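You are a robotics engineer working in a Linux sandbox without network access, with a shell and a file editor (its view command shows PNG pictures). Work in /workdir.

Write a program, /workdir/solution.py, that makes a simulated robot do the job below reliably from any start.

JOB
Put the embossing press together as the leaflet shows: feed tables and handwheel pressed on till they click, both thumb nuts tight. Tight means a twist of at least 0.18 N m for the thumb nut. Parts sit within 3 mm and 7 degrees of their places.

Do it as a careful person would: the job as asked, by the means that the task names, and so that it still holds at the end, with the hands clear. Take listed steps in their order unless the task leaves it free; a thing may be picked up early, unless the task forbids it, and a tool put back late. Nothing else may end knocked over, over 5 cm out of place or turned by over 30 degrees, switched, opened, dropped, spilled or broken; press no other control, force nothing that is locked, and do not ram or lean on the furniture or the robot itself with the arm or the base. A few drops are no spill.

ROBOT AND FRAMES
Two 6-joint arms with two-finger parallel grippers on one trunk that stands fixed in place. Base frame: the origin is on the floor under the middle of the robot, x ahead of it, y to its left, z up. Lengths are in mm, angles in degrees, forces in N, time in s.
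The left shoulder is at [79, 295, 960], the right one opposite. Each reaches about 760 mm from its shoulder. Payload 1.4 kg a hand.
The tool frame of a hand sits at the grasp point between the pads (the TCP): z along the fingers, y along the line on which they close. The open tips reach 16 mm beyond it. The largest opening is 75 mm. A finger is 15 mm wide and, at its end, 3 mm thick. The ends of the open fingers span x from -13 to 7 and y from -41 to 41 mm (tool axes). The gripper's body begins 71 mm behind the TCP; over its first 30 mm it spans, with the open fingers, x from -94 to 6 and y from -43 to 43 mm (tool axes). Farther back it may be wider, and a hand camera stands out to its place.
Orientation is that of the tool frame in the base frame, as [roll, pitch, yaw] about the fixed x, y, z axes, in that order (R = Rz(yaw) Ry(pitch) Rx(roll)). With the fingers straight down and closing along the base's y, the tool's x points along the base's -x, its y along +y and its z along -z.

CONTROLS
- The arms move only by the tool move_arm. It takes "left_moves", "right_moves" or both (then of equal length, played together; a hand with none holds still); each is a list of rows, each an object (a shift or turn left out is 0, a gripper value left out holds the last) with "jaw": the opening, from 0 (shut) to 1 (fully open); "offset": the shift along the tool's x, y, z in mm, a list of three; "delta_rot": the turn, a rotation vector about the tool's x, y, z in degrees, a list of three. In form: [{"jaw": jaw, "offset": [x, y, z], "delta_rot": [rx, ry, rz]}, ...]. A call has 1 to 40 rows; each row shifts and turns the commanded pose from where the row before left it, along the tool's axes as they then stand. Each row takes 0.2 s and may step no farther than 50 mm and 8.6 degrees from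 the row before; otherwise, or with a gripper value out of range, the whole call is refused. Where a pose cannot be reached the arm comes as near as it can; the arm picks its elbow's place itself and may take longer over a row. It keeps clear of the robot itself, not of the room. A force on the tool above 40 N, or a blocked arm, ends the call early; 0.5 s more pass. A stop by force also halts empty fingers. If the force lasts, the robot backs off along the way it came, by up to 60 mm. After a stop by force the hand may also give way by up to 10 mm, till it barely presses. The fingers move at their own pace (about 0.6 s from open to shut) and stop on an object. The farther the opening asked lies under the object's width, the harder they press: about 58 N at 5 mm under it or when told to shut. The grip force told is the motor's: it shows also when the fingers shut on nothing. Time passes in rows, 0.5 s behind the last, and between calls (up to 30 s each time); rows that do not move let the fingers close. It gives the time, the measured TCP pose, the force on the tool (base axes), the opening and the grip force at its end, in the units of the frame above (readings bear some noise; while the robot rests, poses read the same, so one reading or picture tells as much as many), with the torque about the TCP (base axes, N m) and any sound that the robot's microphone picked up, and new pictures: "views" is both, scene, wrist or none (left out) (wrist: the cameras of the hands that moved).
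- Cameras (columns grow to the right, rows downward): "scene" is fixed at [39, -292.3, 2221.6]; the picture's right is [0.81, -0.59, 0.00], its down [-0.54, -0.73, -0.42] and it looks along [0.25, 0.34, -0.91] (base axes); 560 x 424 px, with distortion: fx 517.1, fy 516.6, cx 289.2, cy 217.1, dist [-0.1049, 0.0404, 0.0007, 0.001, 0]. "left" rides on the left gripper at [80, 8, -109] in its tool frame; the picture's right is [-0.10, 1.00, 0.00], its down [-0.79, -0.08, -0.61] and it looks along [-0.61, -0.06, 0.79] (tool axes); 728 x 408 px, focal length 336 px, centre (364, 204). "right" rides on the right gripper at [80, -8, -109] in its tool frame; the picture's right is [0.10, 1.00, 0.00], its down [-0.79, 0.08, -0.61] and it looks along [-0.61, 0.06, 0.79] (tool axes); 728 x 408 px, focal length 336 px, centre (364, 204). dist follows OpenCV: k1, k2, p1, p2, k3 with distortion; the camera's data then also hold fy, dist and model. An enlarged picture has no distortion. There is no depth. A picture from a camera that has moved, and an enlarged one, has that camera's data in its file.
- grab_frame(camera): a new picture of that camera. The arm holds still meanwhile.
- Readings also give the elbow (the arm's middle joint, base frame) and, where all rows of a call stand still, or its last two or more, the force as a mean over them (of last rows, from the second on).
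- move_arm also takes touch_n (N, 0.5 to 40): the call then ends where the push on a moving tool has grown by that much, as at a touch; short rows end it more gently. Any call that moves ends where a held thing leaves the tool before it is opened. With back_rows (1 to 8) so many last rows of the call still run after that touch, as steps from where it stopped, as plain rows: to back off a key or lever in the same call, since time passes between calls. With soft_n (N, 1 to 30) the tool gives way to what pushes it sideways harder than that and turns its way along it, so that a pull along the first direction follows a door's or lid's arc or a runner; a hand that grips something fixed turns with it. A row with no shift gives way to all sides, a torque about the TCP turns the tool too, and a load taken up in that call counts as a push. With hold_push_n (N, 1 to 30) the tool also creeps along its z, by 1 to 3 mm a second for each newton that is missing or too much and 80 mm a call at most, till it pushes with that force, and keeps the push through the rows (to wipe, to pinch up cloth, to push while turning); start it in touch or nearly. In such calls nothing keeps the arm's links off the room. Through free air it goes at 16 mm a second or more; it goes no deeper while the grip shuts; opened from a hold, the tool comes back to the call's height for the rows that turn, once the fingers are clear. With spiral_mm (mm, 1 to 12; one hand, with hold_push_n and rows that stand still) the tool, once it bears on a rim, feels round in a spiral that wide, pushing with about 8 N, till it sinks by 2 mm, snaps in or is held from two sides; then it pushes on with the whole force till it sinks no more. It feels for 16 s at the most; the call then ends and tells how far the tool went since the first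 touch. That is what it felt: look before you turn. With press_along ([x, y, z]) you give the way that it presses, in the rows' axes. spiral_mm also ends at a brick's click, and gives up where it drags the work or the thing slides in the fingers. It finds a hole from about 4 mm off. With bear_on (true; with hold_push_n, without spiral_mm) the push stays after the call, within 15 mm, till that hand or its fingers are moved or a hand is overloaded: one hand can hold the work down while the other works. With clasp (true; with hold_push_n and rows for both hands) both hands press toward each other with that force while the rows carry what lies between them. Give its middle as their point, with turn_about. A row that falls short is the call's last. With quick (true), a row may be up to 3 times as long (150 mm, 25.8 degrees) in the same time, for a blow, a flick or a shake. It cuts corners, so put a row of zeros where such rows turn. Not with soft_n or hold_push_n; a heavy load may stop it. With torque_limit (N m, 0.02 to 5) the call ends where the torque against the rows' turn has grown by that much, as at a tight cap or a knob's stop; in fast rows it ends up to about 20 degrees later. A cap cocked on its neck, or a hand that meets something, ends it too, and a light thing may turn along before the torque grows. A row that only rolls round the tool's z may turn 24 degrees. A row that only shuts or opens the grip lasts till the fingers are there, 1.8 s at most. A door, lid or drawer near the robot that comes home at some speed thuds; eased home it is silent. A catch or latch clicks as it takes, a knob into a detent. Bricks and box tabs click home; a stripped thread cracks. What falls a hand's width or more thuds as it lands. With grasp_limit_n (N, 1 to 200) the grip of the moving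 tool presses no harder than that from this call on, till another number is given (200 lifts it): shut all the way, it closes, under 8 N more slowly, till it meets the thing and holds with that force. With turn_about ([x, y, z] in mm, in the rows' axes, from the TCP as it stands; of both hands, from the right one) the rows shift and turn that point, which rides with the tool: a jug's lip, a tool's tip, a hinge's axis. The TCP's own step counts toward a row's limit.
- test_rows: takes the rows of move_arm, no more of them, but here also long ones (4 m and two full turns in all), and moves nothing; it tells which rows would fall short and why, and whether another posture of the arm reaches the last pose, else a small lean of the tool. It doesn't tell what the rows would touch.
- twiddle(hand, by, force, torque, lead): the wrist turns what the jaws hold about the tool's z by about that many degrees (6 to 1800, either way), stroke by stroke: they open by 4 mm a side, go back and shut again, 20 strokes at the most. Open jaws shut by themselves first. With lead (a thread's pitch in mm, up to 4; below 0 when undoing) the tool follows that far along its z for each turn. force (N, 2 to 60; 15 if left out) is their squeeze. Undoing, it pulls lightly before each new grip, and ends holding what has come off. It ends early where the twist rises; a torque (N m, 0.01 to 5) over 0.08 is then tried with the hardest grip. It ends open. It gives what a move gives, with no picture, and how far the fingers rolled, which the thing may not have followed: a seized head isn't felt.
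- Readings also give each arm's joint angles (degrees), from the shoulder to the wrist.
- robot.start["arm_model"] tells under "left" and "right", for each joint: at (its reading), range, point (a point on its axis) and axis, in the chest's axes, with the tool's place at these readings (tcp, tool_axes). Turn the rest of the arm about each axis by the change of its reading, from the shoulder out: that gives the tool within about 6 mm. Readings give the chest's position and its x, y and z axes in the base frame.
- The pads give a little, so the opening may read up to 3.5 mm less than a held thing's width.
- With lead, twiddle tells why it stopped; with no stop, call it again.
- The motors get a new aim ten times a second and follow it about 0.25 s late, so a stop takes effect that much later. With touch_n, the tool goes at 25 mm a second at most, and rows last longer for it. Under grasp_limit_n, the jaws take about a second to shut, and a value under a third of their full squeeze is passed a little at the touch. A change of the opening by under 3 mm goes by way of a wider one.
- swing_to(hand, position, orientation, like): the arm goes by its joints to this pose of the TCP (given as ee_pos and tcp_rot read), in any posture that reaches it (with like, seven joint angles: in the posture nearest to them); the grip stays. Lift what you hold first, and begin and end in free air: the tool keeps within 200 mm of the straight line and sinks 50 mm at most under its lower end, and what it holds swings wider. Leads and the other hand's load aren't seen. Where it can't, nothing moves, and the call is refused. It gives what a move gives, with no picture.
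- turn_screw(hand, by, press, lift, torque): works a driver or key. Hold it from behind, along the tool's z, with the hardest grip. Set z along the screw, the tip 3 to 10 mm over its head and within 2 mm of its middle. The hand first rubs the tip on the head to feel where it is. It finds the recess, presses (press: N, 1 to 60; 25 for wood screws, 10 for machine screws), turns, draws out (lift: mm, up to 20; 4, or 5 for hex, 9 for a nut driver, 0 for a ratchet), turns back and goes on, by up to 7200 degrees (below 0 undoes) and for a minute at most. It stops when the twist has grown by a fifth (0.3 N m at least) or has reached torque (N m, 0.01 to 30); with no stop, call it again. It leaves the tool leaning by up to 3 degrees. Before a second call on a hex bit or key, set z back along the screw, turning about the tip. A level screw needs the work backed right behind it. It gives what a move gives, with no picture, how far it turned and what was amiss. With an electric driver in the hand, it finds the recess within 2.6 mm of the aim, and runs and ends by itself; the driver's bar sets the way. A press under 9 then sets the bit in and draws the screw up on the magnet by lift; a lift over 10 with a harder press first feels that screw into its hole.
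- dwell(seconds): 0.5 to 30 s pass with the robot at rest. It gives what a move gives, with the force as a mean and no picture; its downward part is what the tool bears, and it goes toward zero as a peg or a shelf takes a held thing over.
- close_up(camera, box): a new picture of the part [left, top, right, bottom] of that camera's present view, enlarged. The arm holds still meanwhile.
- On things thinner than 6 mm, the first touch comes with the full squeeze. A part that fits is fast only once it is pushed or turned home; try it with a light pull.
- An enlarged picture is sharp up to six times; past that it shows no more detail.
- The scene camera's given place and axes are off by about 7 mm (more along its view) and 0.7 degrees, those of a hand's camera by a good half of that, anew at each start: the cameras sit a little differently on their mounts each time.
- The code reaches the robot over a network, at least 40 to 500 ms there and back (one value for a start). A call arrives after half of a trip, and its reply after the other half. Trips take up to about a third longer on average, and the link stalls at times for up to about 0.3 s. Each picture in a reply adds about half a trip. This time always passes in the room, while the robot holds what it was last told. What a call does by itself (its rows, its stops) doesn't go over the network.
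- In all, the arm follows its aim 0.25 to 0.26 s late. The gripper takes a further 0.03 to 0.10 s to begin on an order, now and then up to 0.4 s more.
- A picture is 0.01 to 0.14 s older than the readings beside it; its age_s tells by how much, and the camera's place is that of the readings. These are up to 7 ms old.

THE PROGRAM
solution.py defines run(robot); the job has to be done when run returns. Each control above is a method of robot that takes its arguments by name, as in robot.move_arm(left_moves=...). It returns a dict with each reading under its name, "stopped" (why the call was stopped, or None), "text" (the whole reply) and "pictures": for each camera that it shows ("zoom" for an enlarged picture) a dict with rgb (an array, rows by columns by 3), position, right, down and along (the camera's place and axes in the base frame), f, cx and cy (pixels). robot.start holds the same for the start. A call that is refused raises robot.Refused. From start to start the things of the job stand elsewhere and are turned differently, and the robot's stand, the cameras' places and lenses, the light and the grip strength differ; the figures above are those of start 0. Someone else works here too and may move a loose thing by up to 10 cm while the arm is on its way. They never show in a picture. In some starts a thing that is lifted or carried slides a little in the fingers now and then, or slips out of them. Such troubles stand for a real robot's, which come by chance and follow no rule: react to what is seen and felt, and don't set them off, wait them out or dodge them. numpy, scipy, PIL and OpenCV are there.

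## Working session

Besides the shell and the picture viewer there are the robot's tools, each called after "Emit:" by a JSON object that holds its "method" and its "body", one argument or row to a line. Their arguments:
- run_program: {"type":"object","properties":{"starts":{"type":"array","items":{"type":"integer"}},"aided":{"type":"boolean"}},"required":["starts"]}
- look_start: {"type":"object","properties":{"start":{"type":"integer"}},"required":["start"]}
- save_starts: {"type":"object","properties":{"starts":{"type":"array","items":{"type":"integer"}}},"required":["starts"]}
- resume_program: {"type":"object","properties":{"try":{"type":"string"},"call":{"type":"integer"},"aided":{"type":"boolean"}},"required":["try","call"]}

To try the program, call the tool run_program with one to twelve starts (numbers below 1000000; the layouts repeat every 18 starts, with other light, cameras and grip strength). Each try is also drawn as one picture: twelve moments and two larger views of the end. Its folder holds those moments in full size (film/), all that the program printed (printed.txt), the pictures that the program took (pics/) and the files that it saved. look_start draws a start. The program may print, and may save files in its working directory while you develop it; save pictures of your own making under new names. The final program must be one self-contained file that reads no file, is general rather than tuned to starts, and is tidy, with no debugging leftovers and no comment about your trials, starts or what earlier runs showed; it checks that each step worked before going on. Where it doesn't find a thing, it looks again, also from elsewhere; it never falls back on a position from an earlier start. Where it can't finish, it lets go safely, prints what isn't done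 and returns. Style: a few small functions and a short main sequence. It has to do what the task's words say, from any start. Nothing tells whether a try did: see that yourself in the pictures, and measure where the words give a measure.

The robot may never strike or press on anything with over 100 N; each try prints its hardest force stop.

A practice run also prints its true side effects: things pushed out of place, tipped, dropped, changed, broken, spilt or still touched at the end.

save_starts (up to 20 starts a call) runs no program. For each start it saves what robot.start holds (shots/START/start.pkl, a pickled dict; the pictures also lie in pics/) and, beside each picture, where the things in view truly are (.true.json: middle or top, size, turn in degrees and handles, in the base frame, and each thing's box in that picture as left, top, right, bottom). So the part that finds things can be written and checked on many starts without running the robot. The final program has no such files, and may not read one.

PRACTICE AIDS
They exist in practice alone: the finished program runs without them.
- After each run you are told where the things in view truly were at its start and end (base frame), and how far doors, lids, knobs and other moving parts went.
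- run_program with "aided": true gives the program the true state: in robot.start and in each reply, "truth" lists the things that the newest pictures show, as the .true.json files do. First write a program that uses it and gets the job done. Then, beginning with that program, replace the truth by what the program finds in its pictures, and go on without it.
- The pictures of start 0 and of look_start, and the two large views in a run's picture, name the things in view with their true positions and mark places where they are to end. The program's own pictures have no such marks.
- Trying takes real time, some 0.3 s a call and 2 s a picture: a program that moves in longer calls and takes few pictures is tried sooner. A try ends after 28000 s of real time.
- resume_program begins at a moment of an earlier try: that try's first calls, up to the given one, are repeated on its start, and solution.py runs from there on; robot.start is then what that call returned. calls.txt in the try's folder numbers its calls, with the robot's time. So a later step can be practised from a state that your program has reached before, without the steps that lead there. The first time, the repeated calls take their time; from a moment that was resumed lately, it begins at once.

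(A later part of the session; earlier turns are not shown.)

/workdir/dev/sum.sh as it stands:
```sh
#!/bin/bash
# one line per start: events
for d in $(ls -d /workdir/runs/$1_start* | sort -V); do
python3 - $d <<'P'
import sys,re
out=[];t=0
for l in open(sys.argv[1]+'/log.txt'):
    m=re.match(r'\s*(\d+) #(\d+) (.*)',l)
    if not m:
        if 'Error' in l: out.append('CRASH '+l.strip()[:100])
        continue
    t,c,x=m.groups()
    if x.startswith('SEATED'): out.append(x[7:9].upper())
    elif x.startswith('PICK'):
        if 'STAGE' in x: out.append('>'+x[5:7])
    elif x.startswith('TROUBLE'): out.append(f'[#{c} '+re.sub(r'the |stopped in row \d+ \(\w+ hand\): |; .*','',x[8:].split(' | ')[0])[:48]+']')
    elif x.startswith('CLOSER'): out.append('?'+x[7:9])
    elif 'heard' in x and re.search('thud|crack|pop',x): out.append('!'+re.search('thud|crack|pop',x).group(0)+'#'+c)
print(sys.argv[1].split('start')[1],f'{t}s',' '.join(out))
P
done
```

Emit:
{"method": "run_program", "body": {
  "starts": [200,201,205,207,208,209,210,211,212,213,214,215],
  "aided": true
}}

```text
start 200: the program ran to its end; ended at 958 s after 628 calls; force stops 0; side effects: none; picture: runs/019_start200/film.png
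truly, at the start (base frame, mm): press frame middle [590.0, -46.0, 814.0], turned -112.0 degrees; steel roller middle [551.0, 132.0, 780.0], turned 180.0 degrees; brass roller middle [616.0, 140.0, 780.0], turned 180.0 degrees; bearing block middle [456.0, -292.0, 775.0], turned -98.0 degrees; bearing block middle [465.0, -356.0, 771.0], turned -97.0 degrees; bridge bar middle [589.0, -368.0, 770.0], turned 157.0 degrees; feed table middle [469.0, 210.0, 781.0], turned -162.0 degrees; thumb nut middle [598.0, -177.0, 774.0], turned 55.0 degrees; feed table middle [419.0, -148.0, 779.0], turned 101.0 degrees; thumb nut middle [415.0, 53.0, 768.0], turned -160.0 degrees; handwheel middle [541.0, -295.0, 790.0], turned 180.0 degrees; press leaflet middle [580.0, 490.0, 893.0], turned -68.0 degrees
truly, at the end (base frame, mm): press frame middle [465.0, -78.0, 813.0], turned -75.0 degrees; steel roller middle [467.0, -85.0, 797.0], turned -163.0 degrees; brass roller middle [464.0, -78.0, 825.0], turned -162.0 degrees; bearing block middle [477.0, -127.0, 812.0], turned -75.0 degrees; bridge bar middle [464.0, -78.0, 842.0], turned -75.0 degrees; feed table middle [429.0, -88.0, 793.0], turned 105.0 degrees; thumb nut middle [598.0, -177.0, 774.0], turned 55.0 degrees; feed table middle [501.0, -69.0, 796.0], turned 104.0 degrees; thumb nut middle [437.0, -33.0, 864.0], turned -33.0 degrees; handwheel middle [541.0, -295.0, 790.0], turned 180.0 degrees; press leaflet middle [580.0, 490.0, 893.0], turned -68.0 degrees
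Not done: thumb nuts, handwheel.

start 201: the program ran to its end; ended at 920 s after 570 calls; force stops 0; side effects: none; picture: runs/019_start201/film.png
truly, at the start (base frame, mm): press frame middle [573.0, -43.0, 813.0], turned 3.0 degrees; steel roller middle [501.0, 132.0, 780.0], turned 180.0 degrees; brass roller middle [566.0, 140.0, 780.0], turned 180.0 degrees; bearing block middle [405.0, -380.0, 769.0], turned 170.0 degrees; bearing block middle [552.0, -349.0, 770.0], turned -113.0 degrees; bridge bar middle [570.0, -245.0, 778.0], turned -90.0 degrees; feed table middle [408.0, 102.0, 781.0], turned 43.0 degrees; thumb nut middle [369.0, -318.0, 768.0], turned -130.0 degrees; feed table middle [395.0, -69.0, 781.0], turned 174.0 degrees; thumb nut middle [601.0, -150.0, 774.0], turned 162.0 degrees; handwheel middle [491.0, -295.0, 790.0], turned 180.0 degrees; press leaflet middle [530.0, 490.0, 893.0], turned -68.0 degrees
truly, at the end (base frame, mm): press frame middle [417.0, -60.0, 814.0], turned -75.0 degrees; steel roller middle [419.0, -68.0, 798.0], turned 15.0 degrees; brass roller middle [418.0, -59.0, 827.0], turned -165.0 degrees; bearing block middle [430.0, -108.0, 812.0], turned -76.0 degrees; bearing block middle [404.0, -11.0, 812.0], turned -75.0 degrees; bridge bar middle [417.0, -61.0, 843.0], turned 105.0 degrees; feed table middle [382.0, -70.0, 796.0], turned -75.0 degrees; thumb nut middle [391.0, -15.0, 866.0], turned 149.0 degrees; feed table middle [453.0, -50.0, 795.0], turned 105.0 degrees; thumb nut middle [595.0, -162.0, 774.0], turned -156.0 degrees; handwheel middle [488.0, -295.0, 790.0], turned 0.0 degrees; press leaflet middle [530.0, 490.0, 893.0], turned -68.0 degrees; rest block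 middle [569.0, -251.0, 773.0], turned -74.0 degrees
Not done: thumb nuts, handwheel.

start 205: the program ran to its end; ended at 793 s after 535 calls; force stops 0; side effects: none; picture: runs/019_start205/film.png
truly, at the start (base frame, mm): press frame middle [562.0, 147.0, 812.0], turned -95.0 degrees; steel roller middle [451.0, 282.0, 780.0], turned -180.0 degrees; brass roller middle [516.0, 290.0, 780.0], turned -180.0 degrees; bearing block middle [392.0, 102.0, 775.0], turned 63.0 degrees; bearing block middle [541.0, -194.0, 770.0], turned 14.0 degrees; bridge bar middle [520.0, -95.0, 778.0], turned -90.0 degrees; feed table middle [324.0, 123.0, 780.0], turned 34.0 degrees; thumb nut middle [326.0, -163.0, 769.0], turned 162.0 degrees; feed table middle [345.0, 246.0, 781.0], turned -128.0 degrees; thumb nut middle [451.0, 176.0, 774.0], turned 86.0 degrees; handwheel middle [441.0, -145.0, 790.0], turned 180.0 degrees; grey kit board middle [445.0, 100.0, 765.0], turned -90.0 degrees; cutting plate middle [645.0, 281.0, 761.0], turned -85.0 degrees; card blank middle [630.0, -370.0, 760.0], turned -83.0 degrees; card blank middle [620.0, -280.0, 760.0], turned -93.0 degrees; rest block middle [520.0, -95.0, 773.0], turned -90.0 degrees
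truly, at the end (base frame, mm): press frame middle [382.0, -27.0, 814.0], turned -75.0 degrees; steel roller middle [385.0, -34.0, 798.0], turned -165.0 degrees; brass roller middle [382.0, -28.0, 828.0], turned 23.0 degrees; bearing block middle [395.0, -76.0, 812.0], turned -75.0 degrees; bearing block middle [369.0, 22.0, 815.0], turned -75.0 degrees; bridge bar middle [382.0, -28.0, 844.0], turned -75.0 degrees; feed table middle [346.0, -37.0, 796.0], turned -75.0 degrees; thumb nut middle [326.0, -163.0, 769.0], turned 162.0 degrees; feed table middle [418.0, -17.0, 796.0], turned -75.0 degrees; thumb nut middle [356.0, 18.0, 866.0], turned -21.0 degrees; handwheel middle [441.0, -145.0, 790.0], turned 180.0 degrees; press leaflet middle [480.0, 640.0, 893.0], turned -68.0 degrees; grey kit board middle [445.0, 100.0, 765.0], turned -90.0 degrees
Not done: thumb nuts, handwheel.

start 207: the program ran to its end; ended at 879 s after 533 calls; force stops 0; side effects: none; picture: runs/019_start207/film.png
truly, at the start (base frame, mm): press frame middle [530.0, -112.0, 813.0], turned -177.0 degrees; steel roller middle [451.0, 82.0, 780.0], turned 180.0 degrees; brass roller middle [516.0, 90.0, 780.0], turned 180.0 degrees; bearing block middle [320.0, -345.0, 769.0], turned 62.0 degrees; bearing block middle [383.0, -221.0, 775.0], turned 89.0 degrees; bridge bar middle [520.0, -295.0, 778.0], turned -90.0 degrees; feed table middle [377.0, 135.0, 781.0], turned -93.0 degrees; thumb nut middle [340.0, -238.0, 774.0], turned 74.0 degrees; feed table middle [417.0, -148.0, 781.0], turned -119.0 degrees; thumb nut middle [329.0, -87.0, 772.0], turned -119.0 degrees; handwheel middle [441.0, -345.0, 790.0], turned 180.0 degrees; press leaflet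 middle [480.0, 440.0, 893.0], turned -68.0 degrees; grey kit board middle [445.0, -100.0, 765.0], turned -90.0 degrees; rest block middle [520.0, -295.0, 773.0], turned -90.0 degrees; tag die middle [612.0, -249.0, 764.0], turned -98.0 degrees; tree die middle [617.0, -303.0, 764.0], turned -84.0 degrees
truly, at the end (base frame, mm): press frame middle [370.0, -32.0, 814.0], turned -61.0 degrees; steel roller middle [373.0, -38.0, 798.0], turned 29.0 degrees; brass roller middle [370.0, -32.0, 828.0], turned -159.0 degrees; bearing block middle [345.0, 12.0, 815.0], turned 119.0 degrees; bearing block middle [394.0, -76.0, 812.0], turned 119.0 degrees; bridge bar middle [370.0, -32.0, 844.0], turned -61.0 degrees; feed table middle [338.0, -49.0, 797.0], turned 119.0 degrees; thumb nut middle [340.0, -238.0, 774.0], turned 74.0 degrees; feed table middle [402.0, -14.0, 797.0], turned -61.0 degrees; thumb nut middle [406.0, -69.0, 866.0], turned 170.0 degrees; handwheel middle [439.0, -345.0, 790.0], turned 0.0 degrees; press leaflet middle [480.0, 440.0, 893.0], turned -68.0 degrees; rest block middle [516.0, -295.0, 773.0], turned -91.0 degrees
Not done: thumb nuts, handwheel.

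start 208: the program ran to its end; ended at 939 s after 603 calls; force stops 0; side effects: none; picture: runs/019_start208/film.png
truly, at the start (base frame, mm): press frame middle [514.0, 89.0, 814.0], turned 47.0 degrees; steel roller middle [451.0, 282.0, 780.0], turned 180.0 degrees; brass roller middle [516.0, 290.0, 780.0], turned -180.0 degrees; bearing block middle [307.0, 150.0, 769.0], turned 62.0 degrees; bearing block middle [311.0, 56.0, 769.0], turned 165.0 degrees; bridge bar middle [520.0, -95.0, 778.0], turned -90.0 degrees; feed table middle [357.0, 343.0, 781.0], turned -57.0 degrees; thumb nut middle [389.0, -192.0, 771.0], turned 68.0 degrees; feed table middle [318.0, 224.0, 779.0], turned -99.0 degrees; thumb nut middle [490.0, -241.0, 768.0], turned -78.0 degrees; handwheel middle [441.0, -145.0, 790.0], turned 180.0 degrees; grey kit board middle [445.0, 100.0, 765.0], turned -90.0 degrees; rest block middle [520.0, -95.0, 773.0], turned -90.0 degrees; tag die middle [612.0, -49.0, 764.0], turned -98.0 degrees; tree die middle [617.0, -103.0, 764.0], turned -84.0 degrees; die tray middle [640.0, -75.0, 765.0], turned -87.0 degrees
truly, at the end (base frame, mm): press frame middle [354.0, -36.0, 814.0], turned -61.0 degrees; steel roller middle [358.0, -43.0, 798.0], turned -150.0 degrees; brass roller middle [354.0, -37.0, 828.0], turned -159.0 degrees; bearing block middle [330.0, 8.0, 815.0], turned 119.0 degrees; bearing block middle [379.0, -81.0, 812.0], turned 119.0 degrees; bridge bar middle [354.0, -37.0, 844.0], turned 120.0 degrees; feed table middle [386.0, -18.0, 796.0], turned -61.0 degrees; thumb nut middle [389.0, -192.0, 771.0], turned 68.0 degrees; feed table middle [322.0, -55.0, 796.0], turned 119.0 degrees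; thumb nut middle [390.0, -73.0, 866.0], turned -158.0 degrees; handwheel middle [441.0, -145.0, 790.0], turned 180.0 degrees; press leaflet middle [480.0, 640.0, 893.0], turned -68.0 degrees
truly, parts that move: calendar door turns from 0 (shut) to 115 (open) degrees: -0 at the start, -0 to -0 on the way, -0 at the end
Not done: thumb nuts, handwheel.

start 209: the program ran to its end; ended at 967 s after 553 calls; force stops 0; side effects: none; picture: runs/019_start209/film.png
truly, at the start (base frame, mm): press frame middle [389.0, 58.0, 814.0], turned -90.0 degrees; steel roller middle [451.0, 232.0, 780.0], turned 180.0 degrees; brass roller middle [516.0, 240.0, 780.0], turned 180.0 degrees; bearing block middle [542.0, 135.0, 775.0], turned 3.0 degrees; bearing block middle [343.0, -177.0, 775.0], turned 61.0 degrees; bridge bar middle [402.0, -321.0, 770.0], turned 146.0 degrees; feed table middle [377.0, 285.0, 781.0], turned -93.0 degrees; thumb nut middle [387.0, -103.0, 774.0], turned -32.0 degrees; feed table middle [324.0, 186.0, 780.0], turned 43.0 degrees; thumb nut middle [519.0, 61.0, 774.0], turned 18.0 degrees; handwheel middle [441.0, -195.0, 790.0], turned 180.0 degrees; grey kit board middle [445.0, 50.0, 765.0], turned -90.0 degrees; rest block middle [520.0, -145.0, 773.0], turned -90.0 degrees; tag die middle [612.0, -99.0, 764.0], turned -98.0 degrees; tree die middle [617.0, -153.0, 764.0], turned -84.0 degrees; cutting plate middle [645.0, 231.0, 761.0], turned -85.0 degrees
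truly, at the end (base frame, mm): press frame middle [374.0, 31.0, 814.0], turned -75.0 degrees; steel roller middle [377.0, 24.0, 798.0], turned -164.0 degrees; brass roller middle [375.0, 31.0, 828.0], turned -173.0 degrees; bearing block middle [361.0, 79.0, 815.0], turned 105.0 degrees; bearing block middle [387.0, -18.0, 812.0], turned 106.0 degrees; bridge bar middle [374.0, 31.0, 844.0], turned -75.0 degrees; feed table middle [410.0, 40.0, 797.0], turned -75.0 degrees; thumb nut middle [401.0, -14.0, 866.0], turned -117.0 degrees; feed table middle [339.0, 21.0, 797.0], turned -75.0 degrees; thumb nut middle [519.0, 61.0, 774.0], turned 18.0 degrees; handwheel middle [441.0, -195.0, 790.0], turned 180.0 degrees; press leaflet middle [480.0, 590.0, 893.0], turned -68.0 degrees
Not done: thumb nuts, handwheel.

start 210: the program ran to its end; ended at 1054 s after 672 calls; force stops 0; side effects: none; picture: runs/019_start210/film.png
truly, at the start (base frame, mm): press frame middle [380.0, 0.0, 814.0], turned -90.0 degrees; steel roller middle [351.0, 182.0, 780.0], turned 180.0 degrees; brass roller middle [416.0, 190.0, 780.0], turned 180.0 degrees; bearing block middle [224.0, -40.0, 770.0], turned -100.0 degrees; bearing block middle [398.0, -98.0, 775.0], turned -174.0 degrees; bridge bar middle [420.0, -195.0, 778.0], turned -90.0 degrees; feed table middle [222.0, 217.0, 780.0], turned -177.0 degrees; thumb nut middle [286.0, -198.0, 774.0], turned 142.0 degrees; feed table middle [262.0, 38.0, 781.0], turned 121.0 degrees; thumb nut middle [226.0, -174.0, 770.0], turned 59.0 degrees; handwheel middle [341.0, -245.0, 790.0], turned 180.0 degrees; grey kit board middle [345.0, 0.0, 765.0], turned -90.0 degrees; rest block middle [420.0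, -195.0, 773.0], turned -90.0 degrees; cutting plate middle [545.0, 181.0, 761.0], turned -85.0 degrees; tag die middle [512.0, -149.0, 764.0], turned -98.0 degrees; tree die middle [517.0, -203.0, 764.0], turned -84.0 degrees
truly, at the end (base frame, mm): press frame middle [380.0, 0.0, 814.0], turned -90.0 degrees; steel roller middle [380.0, -7.0, 798.0], turned -180.0 degrees; brass roller middle [380.0, 0.0, 827.0], turned 180.0 degrees; bearing block middle [380.0, 50.0, 812.0], turned -90.0 degrees; bearing block middle [380.0, -50.0, 812.0], turned -89.0 degrees; bridge bar middle [381.0, 0.0, 843.0], turned -90.0 degrees; feed table middle [343.0, 0.0, 796.0], turned 90.0 degrees; thumb nut middle [394.0, -50.0, 866.0], turned 62.0 degrees; thumb nut middle [226.0, -174.0, 770.0], turned 59.0 degrees; handwheel middle [341.0, -245.0, 790.0], turned 180.0 degrees; press leaflet middle [380.0, 540.0, 893.0], turned -68.0 degrees; card blank middle [520.0, -380.0, 760.0], turned -93.0 degrees; rest block middle [419.0, -195.0, 773.0], turned -90.0 degrees; card blank middle [530.0, -470.0, 760.0], turned -83.0 degrees; card blank middle [525.0, -295.0, 760.0], turned -86.0 degrees; tree die middle [517.0, -203.0, 764.0], turned -84.0 degrees
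Not done: thumb nuts, handwheel.

start 211: the program ran to its end; ended at 1127 s after 580 calls; force stops 0; side effects: none; picture: runs/019_start211/film.png
truly, at the start (base frame, mm): press frame middle [519.0, -1.0, 814.0], turned -69.0 degrees; steel roller middle [451.0, 182.0, 780.0], turned 180.0 degrees; brass roller middle [516.0, 190.0, 780.0], turned 180.0 degrees; bearing block middle [306.0, 51.0, 769.0], turned -28.0 degrees; bearing block middle [359.0, -22.0, 775.0], turned 107.0 degrees; bridge bar middle [520.0, -195.0, 778.0], turned -90.0 degrees; feed table middle [374.0, -81.0, 781.0], turned -100.0 degrees; thumb nut middle [417.0, -188.0, 774.0], turned 12.0 degrees; feed table middle [385.0, 110.0, 781.0], turned -51.0 degrees; thumb nut middle [328.0, -247.0, 771.0], turned 43.0 degrees; handwheel middle [441.0, -245.0, 790.0], turned 180.0 degrees; grey kit board middle [445.0, 0.0, 765.0], turned -90.0 degrees; cutting plate middle [645.0, 181.0, 761.0], turned -85.0 degrees; rest block middle [520.0, -195.0, 773.0], turned -90.0 degrees
truly, at the end (base frame, mm): press frame middle [378.0, -57.0, 814.0], turned -77.0 degrees; steel roller middle [380.0, -64.0, 798.0], turned -167.0 degrees; brass roller middle [378.0, -57.0, 828.0], turned -175.0 degrees; bearing block middle [390.0, -107.0, 812.0], turned -77.0 degrees; bearing block middle [367.0, -8.0, 815.0], turned -77.0 degrees; bridge bar middle [379.0, -57.0, 844.0], turned -77.0 degrees; feed table middle [414.0, -49.0, 797.0], turned -76.0 degrees; thumb nut middle [354.0, -12.0, 866.0], turned -83.0 degrees; feed table middle [342.0, -66.0, 797.0], turned -77.0 degrees; thumb nut middle [325.0, -247.0, 770.0], turned 43.0 degrees; handwheel middle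 [438.0, -245.0, 790.0], turned 0.0 degrees; press leaflet middle [480.0, 540.0, 893.0], turned -68.0 degrees; rest block middle [520.0, -196.0, 773.0], turned -90.0 degrees
truly, parts that move: calendar door turns from 0 (shut) to 115 (open) degrees: -0 at the start, -0 to -0 on the way, -0 at the end
Not done: thumb nuts, handwheel.

start 212: the program ran to its end; ended at 3448 s after 2262 calls; force stops 0; side effects: none; picture: runs/019_start212/film.png
truly, at the start (base frame, mm): press frame middle [437.0, -38.0, 813.0], turned 166.0 degrees; steel roller middle [351.0, 132.0, 780.0], turned 180.0 degrees; brass roller middle [416.0, 140.0, 780.0], turned 180.0 degrees; bearing block middle [463.0, -160.0, 772.0], turned -8.0 degrees; bearing block middle [286.0, -11.0, 775.0], turned 13.0 degrees; feed table middle [277.0, 185.0, 781.0], turned -93.0 degrees; thumb nut middle [448.0, -319.0, 774.0], turned -51.0 degrees; feed table middle [238.0, -6.0, 781.0], turned 94.0 degrees; thumb nut middle [238.0, -124.0, 774.0], turned -107.0 degrees; handwheel middle [341.0, -295.0, 790.0], turned 180.0 degrees; grey kit board middle [345.0, -50.0, 765.0], turned -90.0 degrees; rest block middle [420.0, -245.0, 773.0], turned -90.0 degrees; tag die middle [512.0, -199.0, 764.0], turned -98.0 degrees; tree die middle [517.0, -253.0, 764.0], turned -84.0 degrees; cutting plate middle [545.0, 131.0, 761.0], turned -85.0 degrees; die tray middle [540.0, -225.0, 765.0], turned -87.0 degrees
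truly, at the end (base frame, mm): press frame middle [412.0, -7.0, 812.0], turned -74.0 degrees; steel roller middle [241.0, 110.0, 780.0], turned 11.0 degrees; brass roller middle [303.0, 130.0, 780.0], turned 11.0 degrees; bearing block middle [463.0, -161.0, 772.0], turned -9.0 degrees; bearing block middle [212.0, -42.0, 775.0], turned 8.0 degrees; bridge bar middle [220.0, -341.0, 770.0], turned 120.0 degrees; feed table middle [180.0, 156.0, 781.0], turned -90.0 degrees; thumb nut middle [422.0, -314.0, 774.0], turned -40.0 degrees; feed table middle [180.0, -37.0, 781.0], turned 90.0 degrees; handwheel middle [310.0, -311.0, 790.0], turned 11.0 degrees; press leaflet middle [380.0, 490.0, 893.0], turned -68.0 degrees; rest block middle [381.0, -247.0, 773.0], turned -79.0 degrees; card blank middle [520.0, -430.0, 760.0], turned -93.0 degrees; card blank middle [525.0, -345.0, 760.0], turned -86.0 degrees; card blank middle [530.0, -520.0, 760.0], turned -83.0 degrees; tree die middle [517.0, -253.0, 764.0], turned -84.0 degrees
truly, parts that move: punch lever turns from 0 (shut) to 14 (open) degrees: -0 at the start, -0 to -0 on the way, -0 at the end
Not done: feed tables, steel roller, bearing blocks, brass roller, bridge bar, thumb nuts, handwheel.

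start 213: the program ran to its end; ended at 1381 s after 688 calls; force stops 0; side effects: none; picture: runs/019_start213/film.png
truly, at the start (base frame, mm): press frame middle [528.0, -113.0, 813.0], turned 175.0 degrees; steel roller middle [451.0, 82.0, 780.0], turned 180.0 degrees; brass roller middle [516.0, 90.0, 780.0], turned 180.0 degrees; bearing block middle [399.0, -396.0, 772.0], turned 65.0 degrees; bearing block middle [358.0, -158.0, 775.0], turned -71.0 degrees; bridge bar middle [520.0, -295.0, 778.0], turned -90.0 degrees; feed table middle [327.0, 113.0, 780.0], turned -175.0 degrees; thumb nut middle [328.0, -280.0, 771.0], turned -138.0 degrees; feed table middle [353.0, -60.0, 781.0], turned 141.0 degrees; thumb nut middle [373.0, -339.0, 774.0], turned -96.0 degrees; handwheel middle [441.0, -345.0, 790.0], turned 180.0 degrees; grey kit board middle [445.0, -100.0, 765.0], turned -90.0 degrees; rest block middle [520.0, -295.0, 773.0], turned -90.0 degrees; tag die middle [612.0, -249.0, 764.0], turned -98.0 degrees; tree die middle [617.0, -303.0, 764.0], turned -84.0 degrees; die tray middle [640.0, -275.0, 765.0], turned -87.0 degrees
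truly, at the end (base frame, mm): press frame middle [362.0, -34.0, 814.0], turned -60.0 degrees; steel roller middle [365.0, -41.0, 798.0], turned 30.0 degrees; brass roller middle [362.0, -34.0, 829.0], turned 29.0 degrees; bearing block middle [337.0, 9.0, 815.0], turned -60.0 degrees; bridge bar middle [362.0, -33.0, 844.0], turned 120.0 degrees; feed table middle [394.0, -16.0, 797.0], turned 120.0 degrees; thumb nut middle [326.0, -280.0, 771.0], turned -138.0 degrees; feed table middle [330.0, -52.0, 797.0], turned 119.0 degrees; thumb nut middle [398.0, -71.0, 866.0], turned -150.0 degrees; handwheel middle [437.0, -345.0, 790.0], turned 0.0 degrees; press leaflet middle [480.0, 440.0, 893.0], turned -68.0 degrees; rest block middle [515.0, -295.0, 773.0], turned -90.0 degrees; card blank middle [620.0, -480.0, 760.0], turned -93.0 degrees
Not done: thumb nuts, handwheel.

start 214: the program ran to its end; ended at 1029 s after 619 calls; force stops 0; side effects: none; picture: runs/019_start214/film.png
truly, at the start (base frame, mm): press frame middle [505.0, 60.0, 814.0], turned -52.0 degrees; steel roller middle [551.0, 232.0, 780.0], turned 180.0 degrees; brass roller middle [616.0, 240.0, 780.0], turned 180.0 degrees; bearing block middle [454.0, -179.0, 775.0], turned 173.0 degrees; bearing block middle [619.0, -38.0, 775.0], turned 6.0 degrees; bridge bar middle [620.0, -145.0, 778.0], turned -90.0 degrees; feed table middle [418.0, 291.0, 779.0], turned 83.0 degrees; thumb nut middle [510.0, -84.0, 774.0], turned -32.0 degrees; feed table middle [413.0, 206.0, 775.0], turned -89.0 degrees; thumb nut middle [564.0, -327.0, 768.0], turned -149.0 degrees; handwheel middle [541.0, -195.0, 790.0], turned 180.0 degrees; press leaflet middle [580.0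, 590.0, 893.0], turned -68.0 degrees
truly, at the end (base frame, mm): press frame middle [472.0, 90.0, 814.0], turned -105.0 degrees; steel roller middle [470.0, 82.0, 798.0], turned -15.0 degrees; brass roller middle [471.0, 89.0, 828.0], turned 162.0 degrees; bearing block middle [459.0, 41.0, 812.0], turned 75.0 degrees; bearing block middle [484.0, 138.0, 815.0], turned 75.0 degrees; bridge bar middle [471.0, 89.0, 844.0], turned 76.0 degrees; feed table middle [507.0, 80.0, 797.0], turned 75.0 degrees; thumb nut middle [471.0, 141.0, 867.0], turned -142.0 degrees; feed table middle [436.0, 99.0, 797.0], turned -105.0 degrees; thumb nut middle [564.0, -327.0, 768.0], turned -149.0 degrees; handwheel middle [541.0, -195.0, 790.0], turned 180.0 degrees; press leaflet middle [580.0, 590.0, 893.0], turned -68.0 degrees
Not done: thumb nuts, handwheel.

start 215: the program ran to its end; ended at 1078 s after 673 calls; force stops 0; side effects: none; picture: runs/019_start215/film.png
truly, at the start (base frame, mm): press frame middle [430.0, -50.0, 814.0], turned -90.0 degrees; steel roller middle [401.0, 132.0, 780.0], turned 180.0 degrees; brass roller middle [466.0, 140.0, 780.0], turned 180.0 degrees; bearing block middle [494.0, -351.0, 770.0], turned -179.0 degrees; bearing block middle [488.0, 43.0, 775.0], turned -104.0 degrees; bridge bar middle [419.0, -414.0, 770.0], turned 92.0 degrees; feed table middle [311.0, 170.0, 781.0], turned 147.0 degrees; thumb nut middle [276.0, -210.0, 769.0], turned -131.0 degrees; feed table middle [303.0, 19.0, 781.0], turned 141.0 degrees; thumb nut middle [305.0, -369.0, 768.0], turned -156.0 degrees; handwheel middle [391.0, -295.0, 790.0], turned 180.0 degrees; grey kit board middle [395.0, -50.0, 765.0],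 turned -90.0 degrees; rest block middle [470.0, -245.0, 773.0], turned -90.0 degrees; cutting plate middle [595.0, 131.0, 761.0], turned -85.0 degrees; press leaflet middle [430.0, 490.0, 893.0], turned -68.0 degrees; tag die middle [562.0, -199.0, 764.0], turned -98.0 degrees
truly, at the end (base frame, mm): press frame middle [359.0, -59.0, 814.0], turned -76.0 degrees; steel roller middle [361.0, -66.0, 798.0], turned -166.0 degrees; brass roller middle [358.0, -59.0, 828.0], turned -175.0 degrees; bearing block middle [371.0, -108.0, 812.0], turned -76.0 degrees; bearing block middle [347.0, -10.0, 815.0], turned -76.0 degrees; bridge bar middle [360.0, -59.0, 844.0], turned -76.0 degrees; feed table middle [323.0, -68.0, 796.0], turned 103.0 degrees; thumb nut middle [276.0, -210.0, 769.0], turned -131.0 degrees; feed table middle [395.0, -50.0, 796.0], turned 104.0 degrees; thumb nut middle [334.0, -14.0, 866.0], turned 147.0 degrees; handwheel middle [391.0, -295.0, 790.0], turned 180.0 degrees; press leaflet middle [430.0, 490.0, 893.0], turned -68.0 degrees; rest block middle [470.0, -245.0, 773.0], turned -90.0 degrees; card blank middle [570.0, -430.0, 760.0], turned -93.0 degrees; card blank middle [575.0, -345.0, 760.0], turned -86.0 degrees; card blank middle [580.0, -520.0, 760.0], turned -83.0 degrees
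truly, parts that move: calendar door turns from 0 (shut) to 115 (open) degrees: -0 at the start, -0 to -0 on the way, -0 at the end
Not done: thumb nuts, handwheel.
```

```bash
cd /workdir; bash dev/sum.sh 019; grep -A14 'TROUBLE\|Error' runs/019_start205/log.txt | head -60
```

```text
200 958s ?br >fr >fr TA TA >fr [#205 frame is not where it was] >fr [#216 frame is not where it was] >fr ST BL >bl BL BR >br BR [#455 thumb nut does not show on its stud] [#468 thumb nut does not show on its stud] [#481 thumb nut does not show on its stud] [#494 thumb nut does not show on its stud] [#507 thumb nut does not show on its stud] [#520 thumb nut does not show on its stud] [#533 thumb nut does not show on its stud] [#546 thumb nut does not show on its stud] [#559 thumb nut does not show on its stud] [#572 thumb nut does not show on its stud] [#585 thumb nut does not show on its stud] [#598 thumb nut does not show on its stud] [#611 thumb nut does not show on its stud] [#624 thumb nut does not show on its stud]
201 920s ?wh >fr TA TA >fr !pop#210 ST BL >bl BL BR BR [#397 thumb nut does not show on its stud] [#410 thumb nut does not show on its stud] [#423 thumb nut does not show on its stud] [#436 thumb nut does not show on its stud] [#449 thumb nut does not show on its stud] [#462 thumb nut does not show on its stud] [#475 thumb nut does not show on its stud] [#488 thumb nut does not show on its stud] [#501 thumb nut does not show on its stud] [#514 thumb nut does not show on its stud] [#527 thumb nut does not show on its stud] [#540 thumb nut does not show on its stud] [#553 thumb nut does not show on its stud] [#566 thumb nut does not show on its stud]
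205 793s ?wh >fr TA TA ST [#184 block is not where it was] BL BL BR [#293 bridge is not where it was] BR [#362 thumb nut does not show on its stud] [#375 thumb nut does not show on its stud] [#388 thumb nut does not show on its stud] [#401 thumb nut does not show on its stud] [#414 thumb nut does not show on its stud] [#427 thumb nut does not show on its stud] [#440 thumb nut does not show on its stud] [#453 thumb nut does not show on its stud] [#466 thumb nut does not show on its stud] [#479 thumb nut does not show on its stud] [#492 thumb nut does not show on its stud] [#505 thumb nut does not show on its stud] [#518 thumb nut does not show on its stud] [#531 thumb nut does not show on its stud]
207 879s ?bl ?wh >nu >fr TA TA !pop#201 ST BL BL BR BR [#360 thumb nut does not show on its stud] [#373 thumb nut does not show on its stud] [#386 thumb nut does not show on its stud] [#399 thumb nut does not show on its stud] [#412 thumb nut does not show on its stud] [#425 thumb nut does not show on its stud] [#438 thumb nut does not show on its stud] [#451 thumb nut does not show on its stud] [#464 thumb nut does not show on its stud] [#477 thumb nut does not show on its stud] [#490 thumb nut does not show on its stud] [#503 thumb nut does not show on its stud] [#516 thumb nut does not show on its stud] [#529 thumb nut does not show on its stud]
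208 939s ?wh ?nu >fr TA TA ST BL BL BR BR [#419 thumb nut does not show on its stud] [#433 thumb nut does not show on its stud] [#447 thumb nut does not show on its stud] [#461 thumb nut does not show on its stud] [#474 thumb nut does not show on its stud] [#488 thumb nut does not show on its stud] [#502 thumb nut does not show on its stud] [#516 thumb nut does not show on its stud] [#530 thumb nut does not show on its stud] [#544 thumb nut does not show on its stud] [#557 thumb nut does not show on its stud] [#571 thumb nut does not show on its stud] [#585 thumb nut does not show on its stud] [#599 thumb nut does not show on its stud]
209 966s ?wh >fr TA TA [#180 steel is not where it was] !pop#216 ST BL [#254 block is not where it was] BL BR BR [#380 thumb nut does not show on its stud] [#393 thumb nut does not show on its stud] [#406 thumb nut does not show on its stud] [#419 thumb nut does not show on its stud] [#432 thumb nut does not show on its stud] [#445 thumb nut does not show on its stud] [#458 thumb nut does not show on its stud] [#471 thumb nut does not show on its stud] [#484 thumb nut does not show on its stud] [#497 thumb nut does not show on its stud] [#510 thumb nut does not show on its stud] [#523 thumb nut does not show on its stud] [#536 thumb nut does not show on its stud] [#549 thumb nut does not show on its stud]
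210 1054s ?br ?nu ?wh ?bl ?ta TA >ta [#233 table is not where it was] >ta [#280 table can't be made out over press] !pop#282 TA ST BL BL BR BR [#475 nut lies otherwise than it seemed] [#512 thumb nut does not show on its stud] [#525 thumb nut does not show on its stud] [#538 thumb nut does not show on its stud] [#551 thumb nut does not show on its stud] [#564 thumb nut does not show on its stud] [#577 thumb nut does not show on its stud] [#590 thumb nut does not show on its stud] [#603 thumb nut does not show on its stud] [#616 thumb nut does not show on its stud] [#629 thumb nut does not show on its stud] [#642 thumb nut does not show on its stud] [#655 thumb nut does not show on its stud] [#668 thumb nut does not show on its stud]
211 1126s ?wh >fr >fr [#118 table is not where it was] TA TA >bl >fr !pop#261 ST BL BL BR BR [#406 thumb nut does not show on its stud] [#419 thumb nut does not show on its stud] [#432 thumb nut does not show on its stud] [#445 thumb nut does not show on its stud] [#458 thumb nut does not show on its stud] [#471 thumb nut does not show on its stud] [#484 thumb nut does not show on its stud] [#497 thumb nut does not show on its stud] [#510 thumb nut does not show on its stud] [#523 thumb nut does not show on its stud] [#536 thumb nut does not show on its stud] [#549 thumb nut does not show on its stud] [#562 thumb nut does not show on its stud] [#575 thumb nut does not show on its stud]
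212 3448s ?br ?wh ?bl >fr [#144 table is not where it was] ?ta ?ta ?ta [#306 table is not where it was] ?ta ?ta ?ta ?ta >ta [#474 table is not where it was] ?ta ?ta ?ta ?ta [#637 no table can be reached] ?ta ?ta ?ta [#795 no table was found] ?ta ?ta ?ta ?ta [#957 no table was found] ?ta ?ta ?ta ?ta ?ta [#1119 no table can be reached] ?ta ?ta ?ta [#1277 no table was found] ?ta ?ta ?ta ?ta ?ta [#1450 table is not where it was] ?ta ?ta ?ta ?ta [#1615 no table can be reached] ?ta ?ta ?ta [#1773 no table was found] ?ta ?ta ?ta ?ta ?ta [#1939 no table was found] ?ta ?ta ?ta ?ta [#2097 no table can be reached] ?ta ?ta ?ta ?ta [#2259 no table was found]
213 1381s ?ta ?wh >fr [#184 feed table does not click] TA TA >fr !pop#354 ST BL >bl BL BR BR [#515 thumb nut does not show on its stud] [#528 thumb nut does not show on its stud] [#541 thumb nut does not show on its stud] [#554 thumb nut does not show on its stud] [#567 thumb nut does not show on its stud] [#580 thumb nut does not show on its stud] [#593 thumb nut does not show on its stud] [#606 thumb nut does not show on its stud] [#619 thumb nut does not show on its stud] [#632 thumb nut does not show on its stud] [#645 thumb nut does not show on its stud] [#658 thumb nut does not show on its stud] [#671 thumb nut does not show on its stud] [#684 thumb nut does not show on its stud]
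214 1029s ?wh >fr TA TA [#193 steel is not where it was] !pop#232 ST BL >bl BL BR >br BR >nu [#459 thumb nut does not show on its stud] [#472 thumb nut does not show on its stud] [#485 thumb nut does not show on its stud] [#498 thumb nut does not show on its stud] [#511 thumb nut does not show on its stud] [#524 thumb nut does not show on its stud] [#537 thumb nut does not show on its stud] [#550 thumb nut does not show on its stud] [#563 thumb nut does not show on its stud] [#576 thumb nut does not show on its stud] [#589 thumb nut does not show on its stud] [#602 thumb nut does not show on its stud] [#615 thumb nut does not show on its stud]
215 1078s ?bl ?br ?wh ?bl TA TA >fr ST BL BL [#354 brass does not sit right] ?br BR [#437 bridge lies otherwise than it seemed] BR [#499 thumb nut does not show on its stud] [#512 thumb nut does not show on its stud] [#525 thumb nut does not show on its stud] [#538 thumb nut does not show on its stud] [#551 thumb nut does not show on its stud] [#564 thumb nut does not show on its stud] [#577 thumb nut does not show on its stud] [#590 thumb nut does not show on its stud] [#603 thumb nut does not show on its stud] [#616 thumb nut does not show on its stud] [#629 thumb nut does not show on its stud] [#642 thumb nut does not show on its stud] [#655 thumb nut does not show on its stud] [#668 thumb nut does not show on its stud]
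   273 #184 TROUBLE the block is not where it was | look_before_picking < pick < install < watched
   281 #190 locate frame 25 0.68 1442 moved [-0.4  1.5 -1.1  0.2  0.8 -0.1] true[382.0, -27.0, 814.0] y-75.0 t0 err[-2.7  2.3  4.5] o067_l_frame 0.4s
   285 #193 look left o068_wide [-37.2  14.6  81.   81.9  -0.  -34.4]
   285 #194 recognise block [268.4 168.7 775. ] -> 0.12 251 [268.9 184.2 774.8 107.8  38.5] true[354.0, 87.0, 775.0] y-30.0 t0 err[-85.1  97.2  -0.2] o069_r_block 0.8s
   285 #195 recognise block [266.   46.9 775. ] -> 0.27 279 [277.   56.4 775.3   0.8  12.1] true[354.0, 87.0, 775.0] y-30.0 t0 err[-77.  -30.6   0.3] o070_r_block 0.7s
   285 #196 recognise block [339.1  98.  775. ] -> 0.64 264 [351.   91.2 773.3 151.8   1.1] true[354.0, 87.0, 775.0] y-30.0 t0 err[-3.   4.2 -1.7] o071_r_block 0.8s
   285 #196    plausible 1.0
   285 #196    have brass [503.8 299.6 780.2  91.1   0.5]
   285 #196    have nut [439.9 185.4 775.9  12.6   1.5]
   285 #196    have bridge [516.8 -87.5 777.9  91.3   0.6]
   285 #196    have nut [ 322.6 -159.8  771.2   -0.3    4. ]
   285 #196    have block [ 538.5 -186.9  769.9   14.7   15.3]
   285 #196    have wheel [ 437.8 -138.9  789.4  -88.9    1.6]
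   285 #196    have block [350.3  91.3 775.1 151.8   1.1]
   285 #196    frame [379.3 -24.7 770.4 -74.2   0.6] rests [array([503.8, 299.6]), array([438.5, 299.1]), array([516.8, -87.5]), array([ 437.8, -138.9])] missing []
--
   450 #293 TROUBLE the bridge is not where it was | look_before_picking < pick < install < watched
   460 #299 locate frame 25 0.69 1380 moved [-3.8  3.6 -2.6 -0.2  0.5  0.3] true[382.0, -27.0, 814.0] y-75.0 t0 err[-4.8  6.   2.5] o098_l_frame 0.7s
   464 #302 look right o099_wide [25.6 23.1 74.  73.9  0.1 25.6]
   464 #303 recognise bridge [ 533.  -129.9  781. ] -> 0.91 372 [ 515.4 -104.9  779.7  114.3    0.7] true[518.0, -111.0, 778.0] y-66.0 t0 err[-2.6  6.2 -0. ] o100_r_bridge 0.7s
   464 #303    plausible 1.03
   464 #303    have nut [439.9 185.4 775.9  12.6   1.5]
   464 #303    have nut [ 322.6 -159.8  771.2   -0.3    4. ]
   464 #303    have wheel [ 437.8 -138.9  789.4  -88.9    1.6]
   464 #303    have bridge [ 516.7 -104.7  778.   114.3    0.7]
   464 #303    frame [377.2 -21.1 768.3 -73.7   0.7] rests [array([503.8, 299.6]), array([438.5, 299.1]), array([516.8, -87.5]), array([ 437.8, -138.9]), array([ 595.1, -263.2]), array([ 636.3, -277.7])] missing []
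   464 #303 PICK bridge right cost 0.8 w43.8 tilt0 skew0 from [ 516.7 -104.7  778.   114.3    0.7] to [377.1 -20.2 845.4 106.3   0.7] SEAT
   473 #307     land right [-0.6  0.3 -1.1 -0.  -0.   0.1]
   473 #308 locate bridge 18 0.88 299 moved [-2.4  4.3  4.4 -0.4  0.1  0.2] true[518.0, -111.0, 778.0] y-66.0 t0 err[-3.7 10.6  2.7] o101_l_bridge 0.3s
   476 #309     land right [-0.3  0.6  0.6  0.   0.3  0.3]
   477 #310    held width 43.3 grip [-1.3  0.  -1.2  0.   0.   0. ] q [ 27.6  61.4  54.7  64.1   1.  -86.9]
--
   566 #362 TROUBLE the thumb nut does not show on its stud | wind_back < drive_nut < g < install < watched
   573 #368 locate frame 25 0.64 1178 moved [-0.6 -0.5 -0.   0.3  0.6  0. ] true[382.0, -27.0, 814.0] y-75.0 t0 err[-3.7  2.7  5.4] o116_l_frame 0.7s
   573 #368    have nut [ 352.    21.3  872.2 -155.2    0.8]
   573 #368    have nut [ 322.6 -159.8  771.2   -0.3    4. ]
   573 #368    have wheel [ 437.8 -138.9  789.4  -88.9    1.6]
   573 #368    frame [378.3 -24.4 771.1 -74.1   0.1] rests [array([503.8, 299.6]), array([438.5, 299.1]), array([516.8, -87.5]), array([ 437.8, -138.9]), array([ 595.1, -263.2]), array([ 636.3, -277.7])] missing []
   573 #369 locate frame 18 0.64 1180 moved [-0.   0.  -0.  -0.   0.   0.1] true[382.0, -27.0, 814.0] y-75.0 t0 err[-3.8  2.7  5.4] o117_l_frame 0.7s
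   573 #369   sight nut 0.78 174 in seat axes [-0.8  0.4  4.9 -1.3 -0.2  9.8] relerr[-0.7  0.3 -2.2] o118_s_nut
   573 #369     height 4.91
   578 #370       f 9 44 tq [-0.01, 0.07, 0.0] z 911.82 roll -112.21 lag [ 2.7  3.   4.4 -0.3 -1.2  0.5] w 44.3
   580 #372       f 6 None tq [-0.03, 0.05, -0.05] z 880.63 roll -112.5 lag [-0.4  0.2 -4.1  0.5  0.   0.2] w 44.3
   580 #372     land left [ 0.7  0.4  1.4  0.  -0.   0.1]
   582 #373       f 0 44 tq [-0.04, 0.06, -0.07] z 880.63 roll -112.5 lag [-0.4  0.2 -4.1  0.5  0.   0.2] w 44.3
   582 #374       f 1 None tq [-0.05, -0.01, -0.06] z 883.48 roll -112.6 lag [ 1.3  1.3 -2.6  0.5 -0.1  0.3] w 44.3
   582 #375 locate frame 8 0.0 0 moved [ 2.2 -9.7 -1.5 -2.3 -0.3 -1.3] true[382.0, -27.0, 814.0] y-75.0 t0 err[-1.6 -6.8  3.6] o119_l_frame 0.2s
--
   582 #375 TROUBLE the thumb nut does not show on its stud | wind_back < drive_nut < g < install < watched
   590 #381 locate frame 25 0.65 1189 moved [ 0.1 -0.4  0.2  0.1 -0.   0. ] true[382.0, -27.0, 814.0] y-75.0 t0 err[-3.7  2.3  5.6] o121_l_frame 0.7s
   590 #381    have nut [351.5  21.  871.1  55.7   1.2]
   590 #381    have nut [ 322.6 -159.8  771.2   -0.3    4. ]
   590 #381    have wheel [ 437.8 -138.9  789.4  -88.9    1.6]
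   590 #381    frame [378.4 -24.7 771.4 -74.    0.2] rests [array([503.8, 299.6]), array([438.5, 299.1]), array([516.8, -87.5]), array([ 437.8, -138.9]), array([ 595.1, -263.2]), array([ 636.3, -277.7])] missing []
   590 #382 locate frame 18 0.64 1189 moved [ 0.1 -0.1 -0.1 -0.1 -0.  -0.1] true[382.0, -27.0, 814.0] y-75.0 t0 err[-3.6  2.3  5.6] o122_l_frame 0.7s
   590 #382   sight nut 0.8 174 in seat axes [-0.8  1.1  3.9 -1.2  0.   9.9] relerr[-0.6  1.  -3.2] o123_s_nut
   590 #382     height 3.87
   594 #383       f 9 44 tq [0.04, 0.09, -0.02] z 913.08 roll -112.12 lag [ 3.6  2.6  3.1 -0.4 -0.8  0.9] w 44.3
   597 #385       f 6 None tq [0.03, 0.07, -0.04] z 881.9 roll -112.53 lag [-1.4  0.6 -8.4  0.9  0.3  0.1] w 44.3
   597 #385     land left [ 0.1  0.5 -0.7  0.2  0.  -0. ]
```

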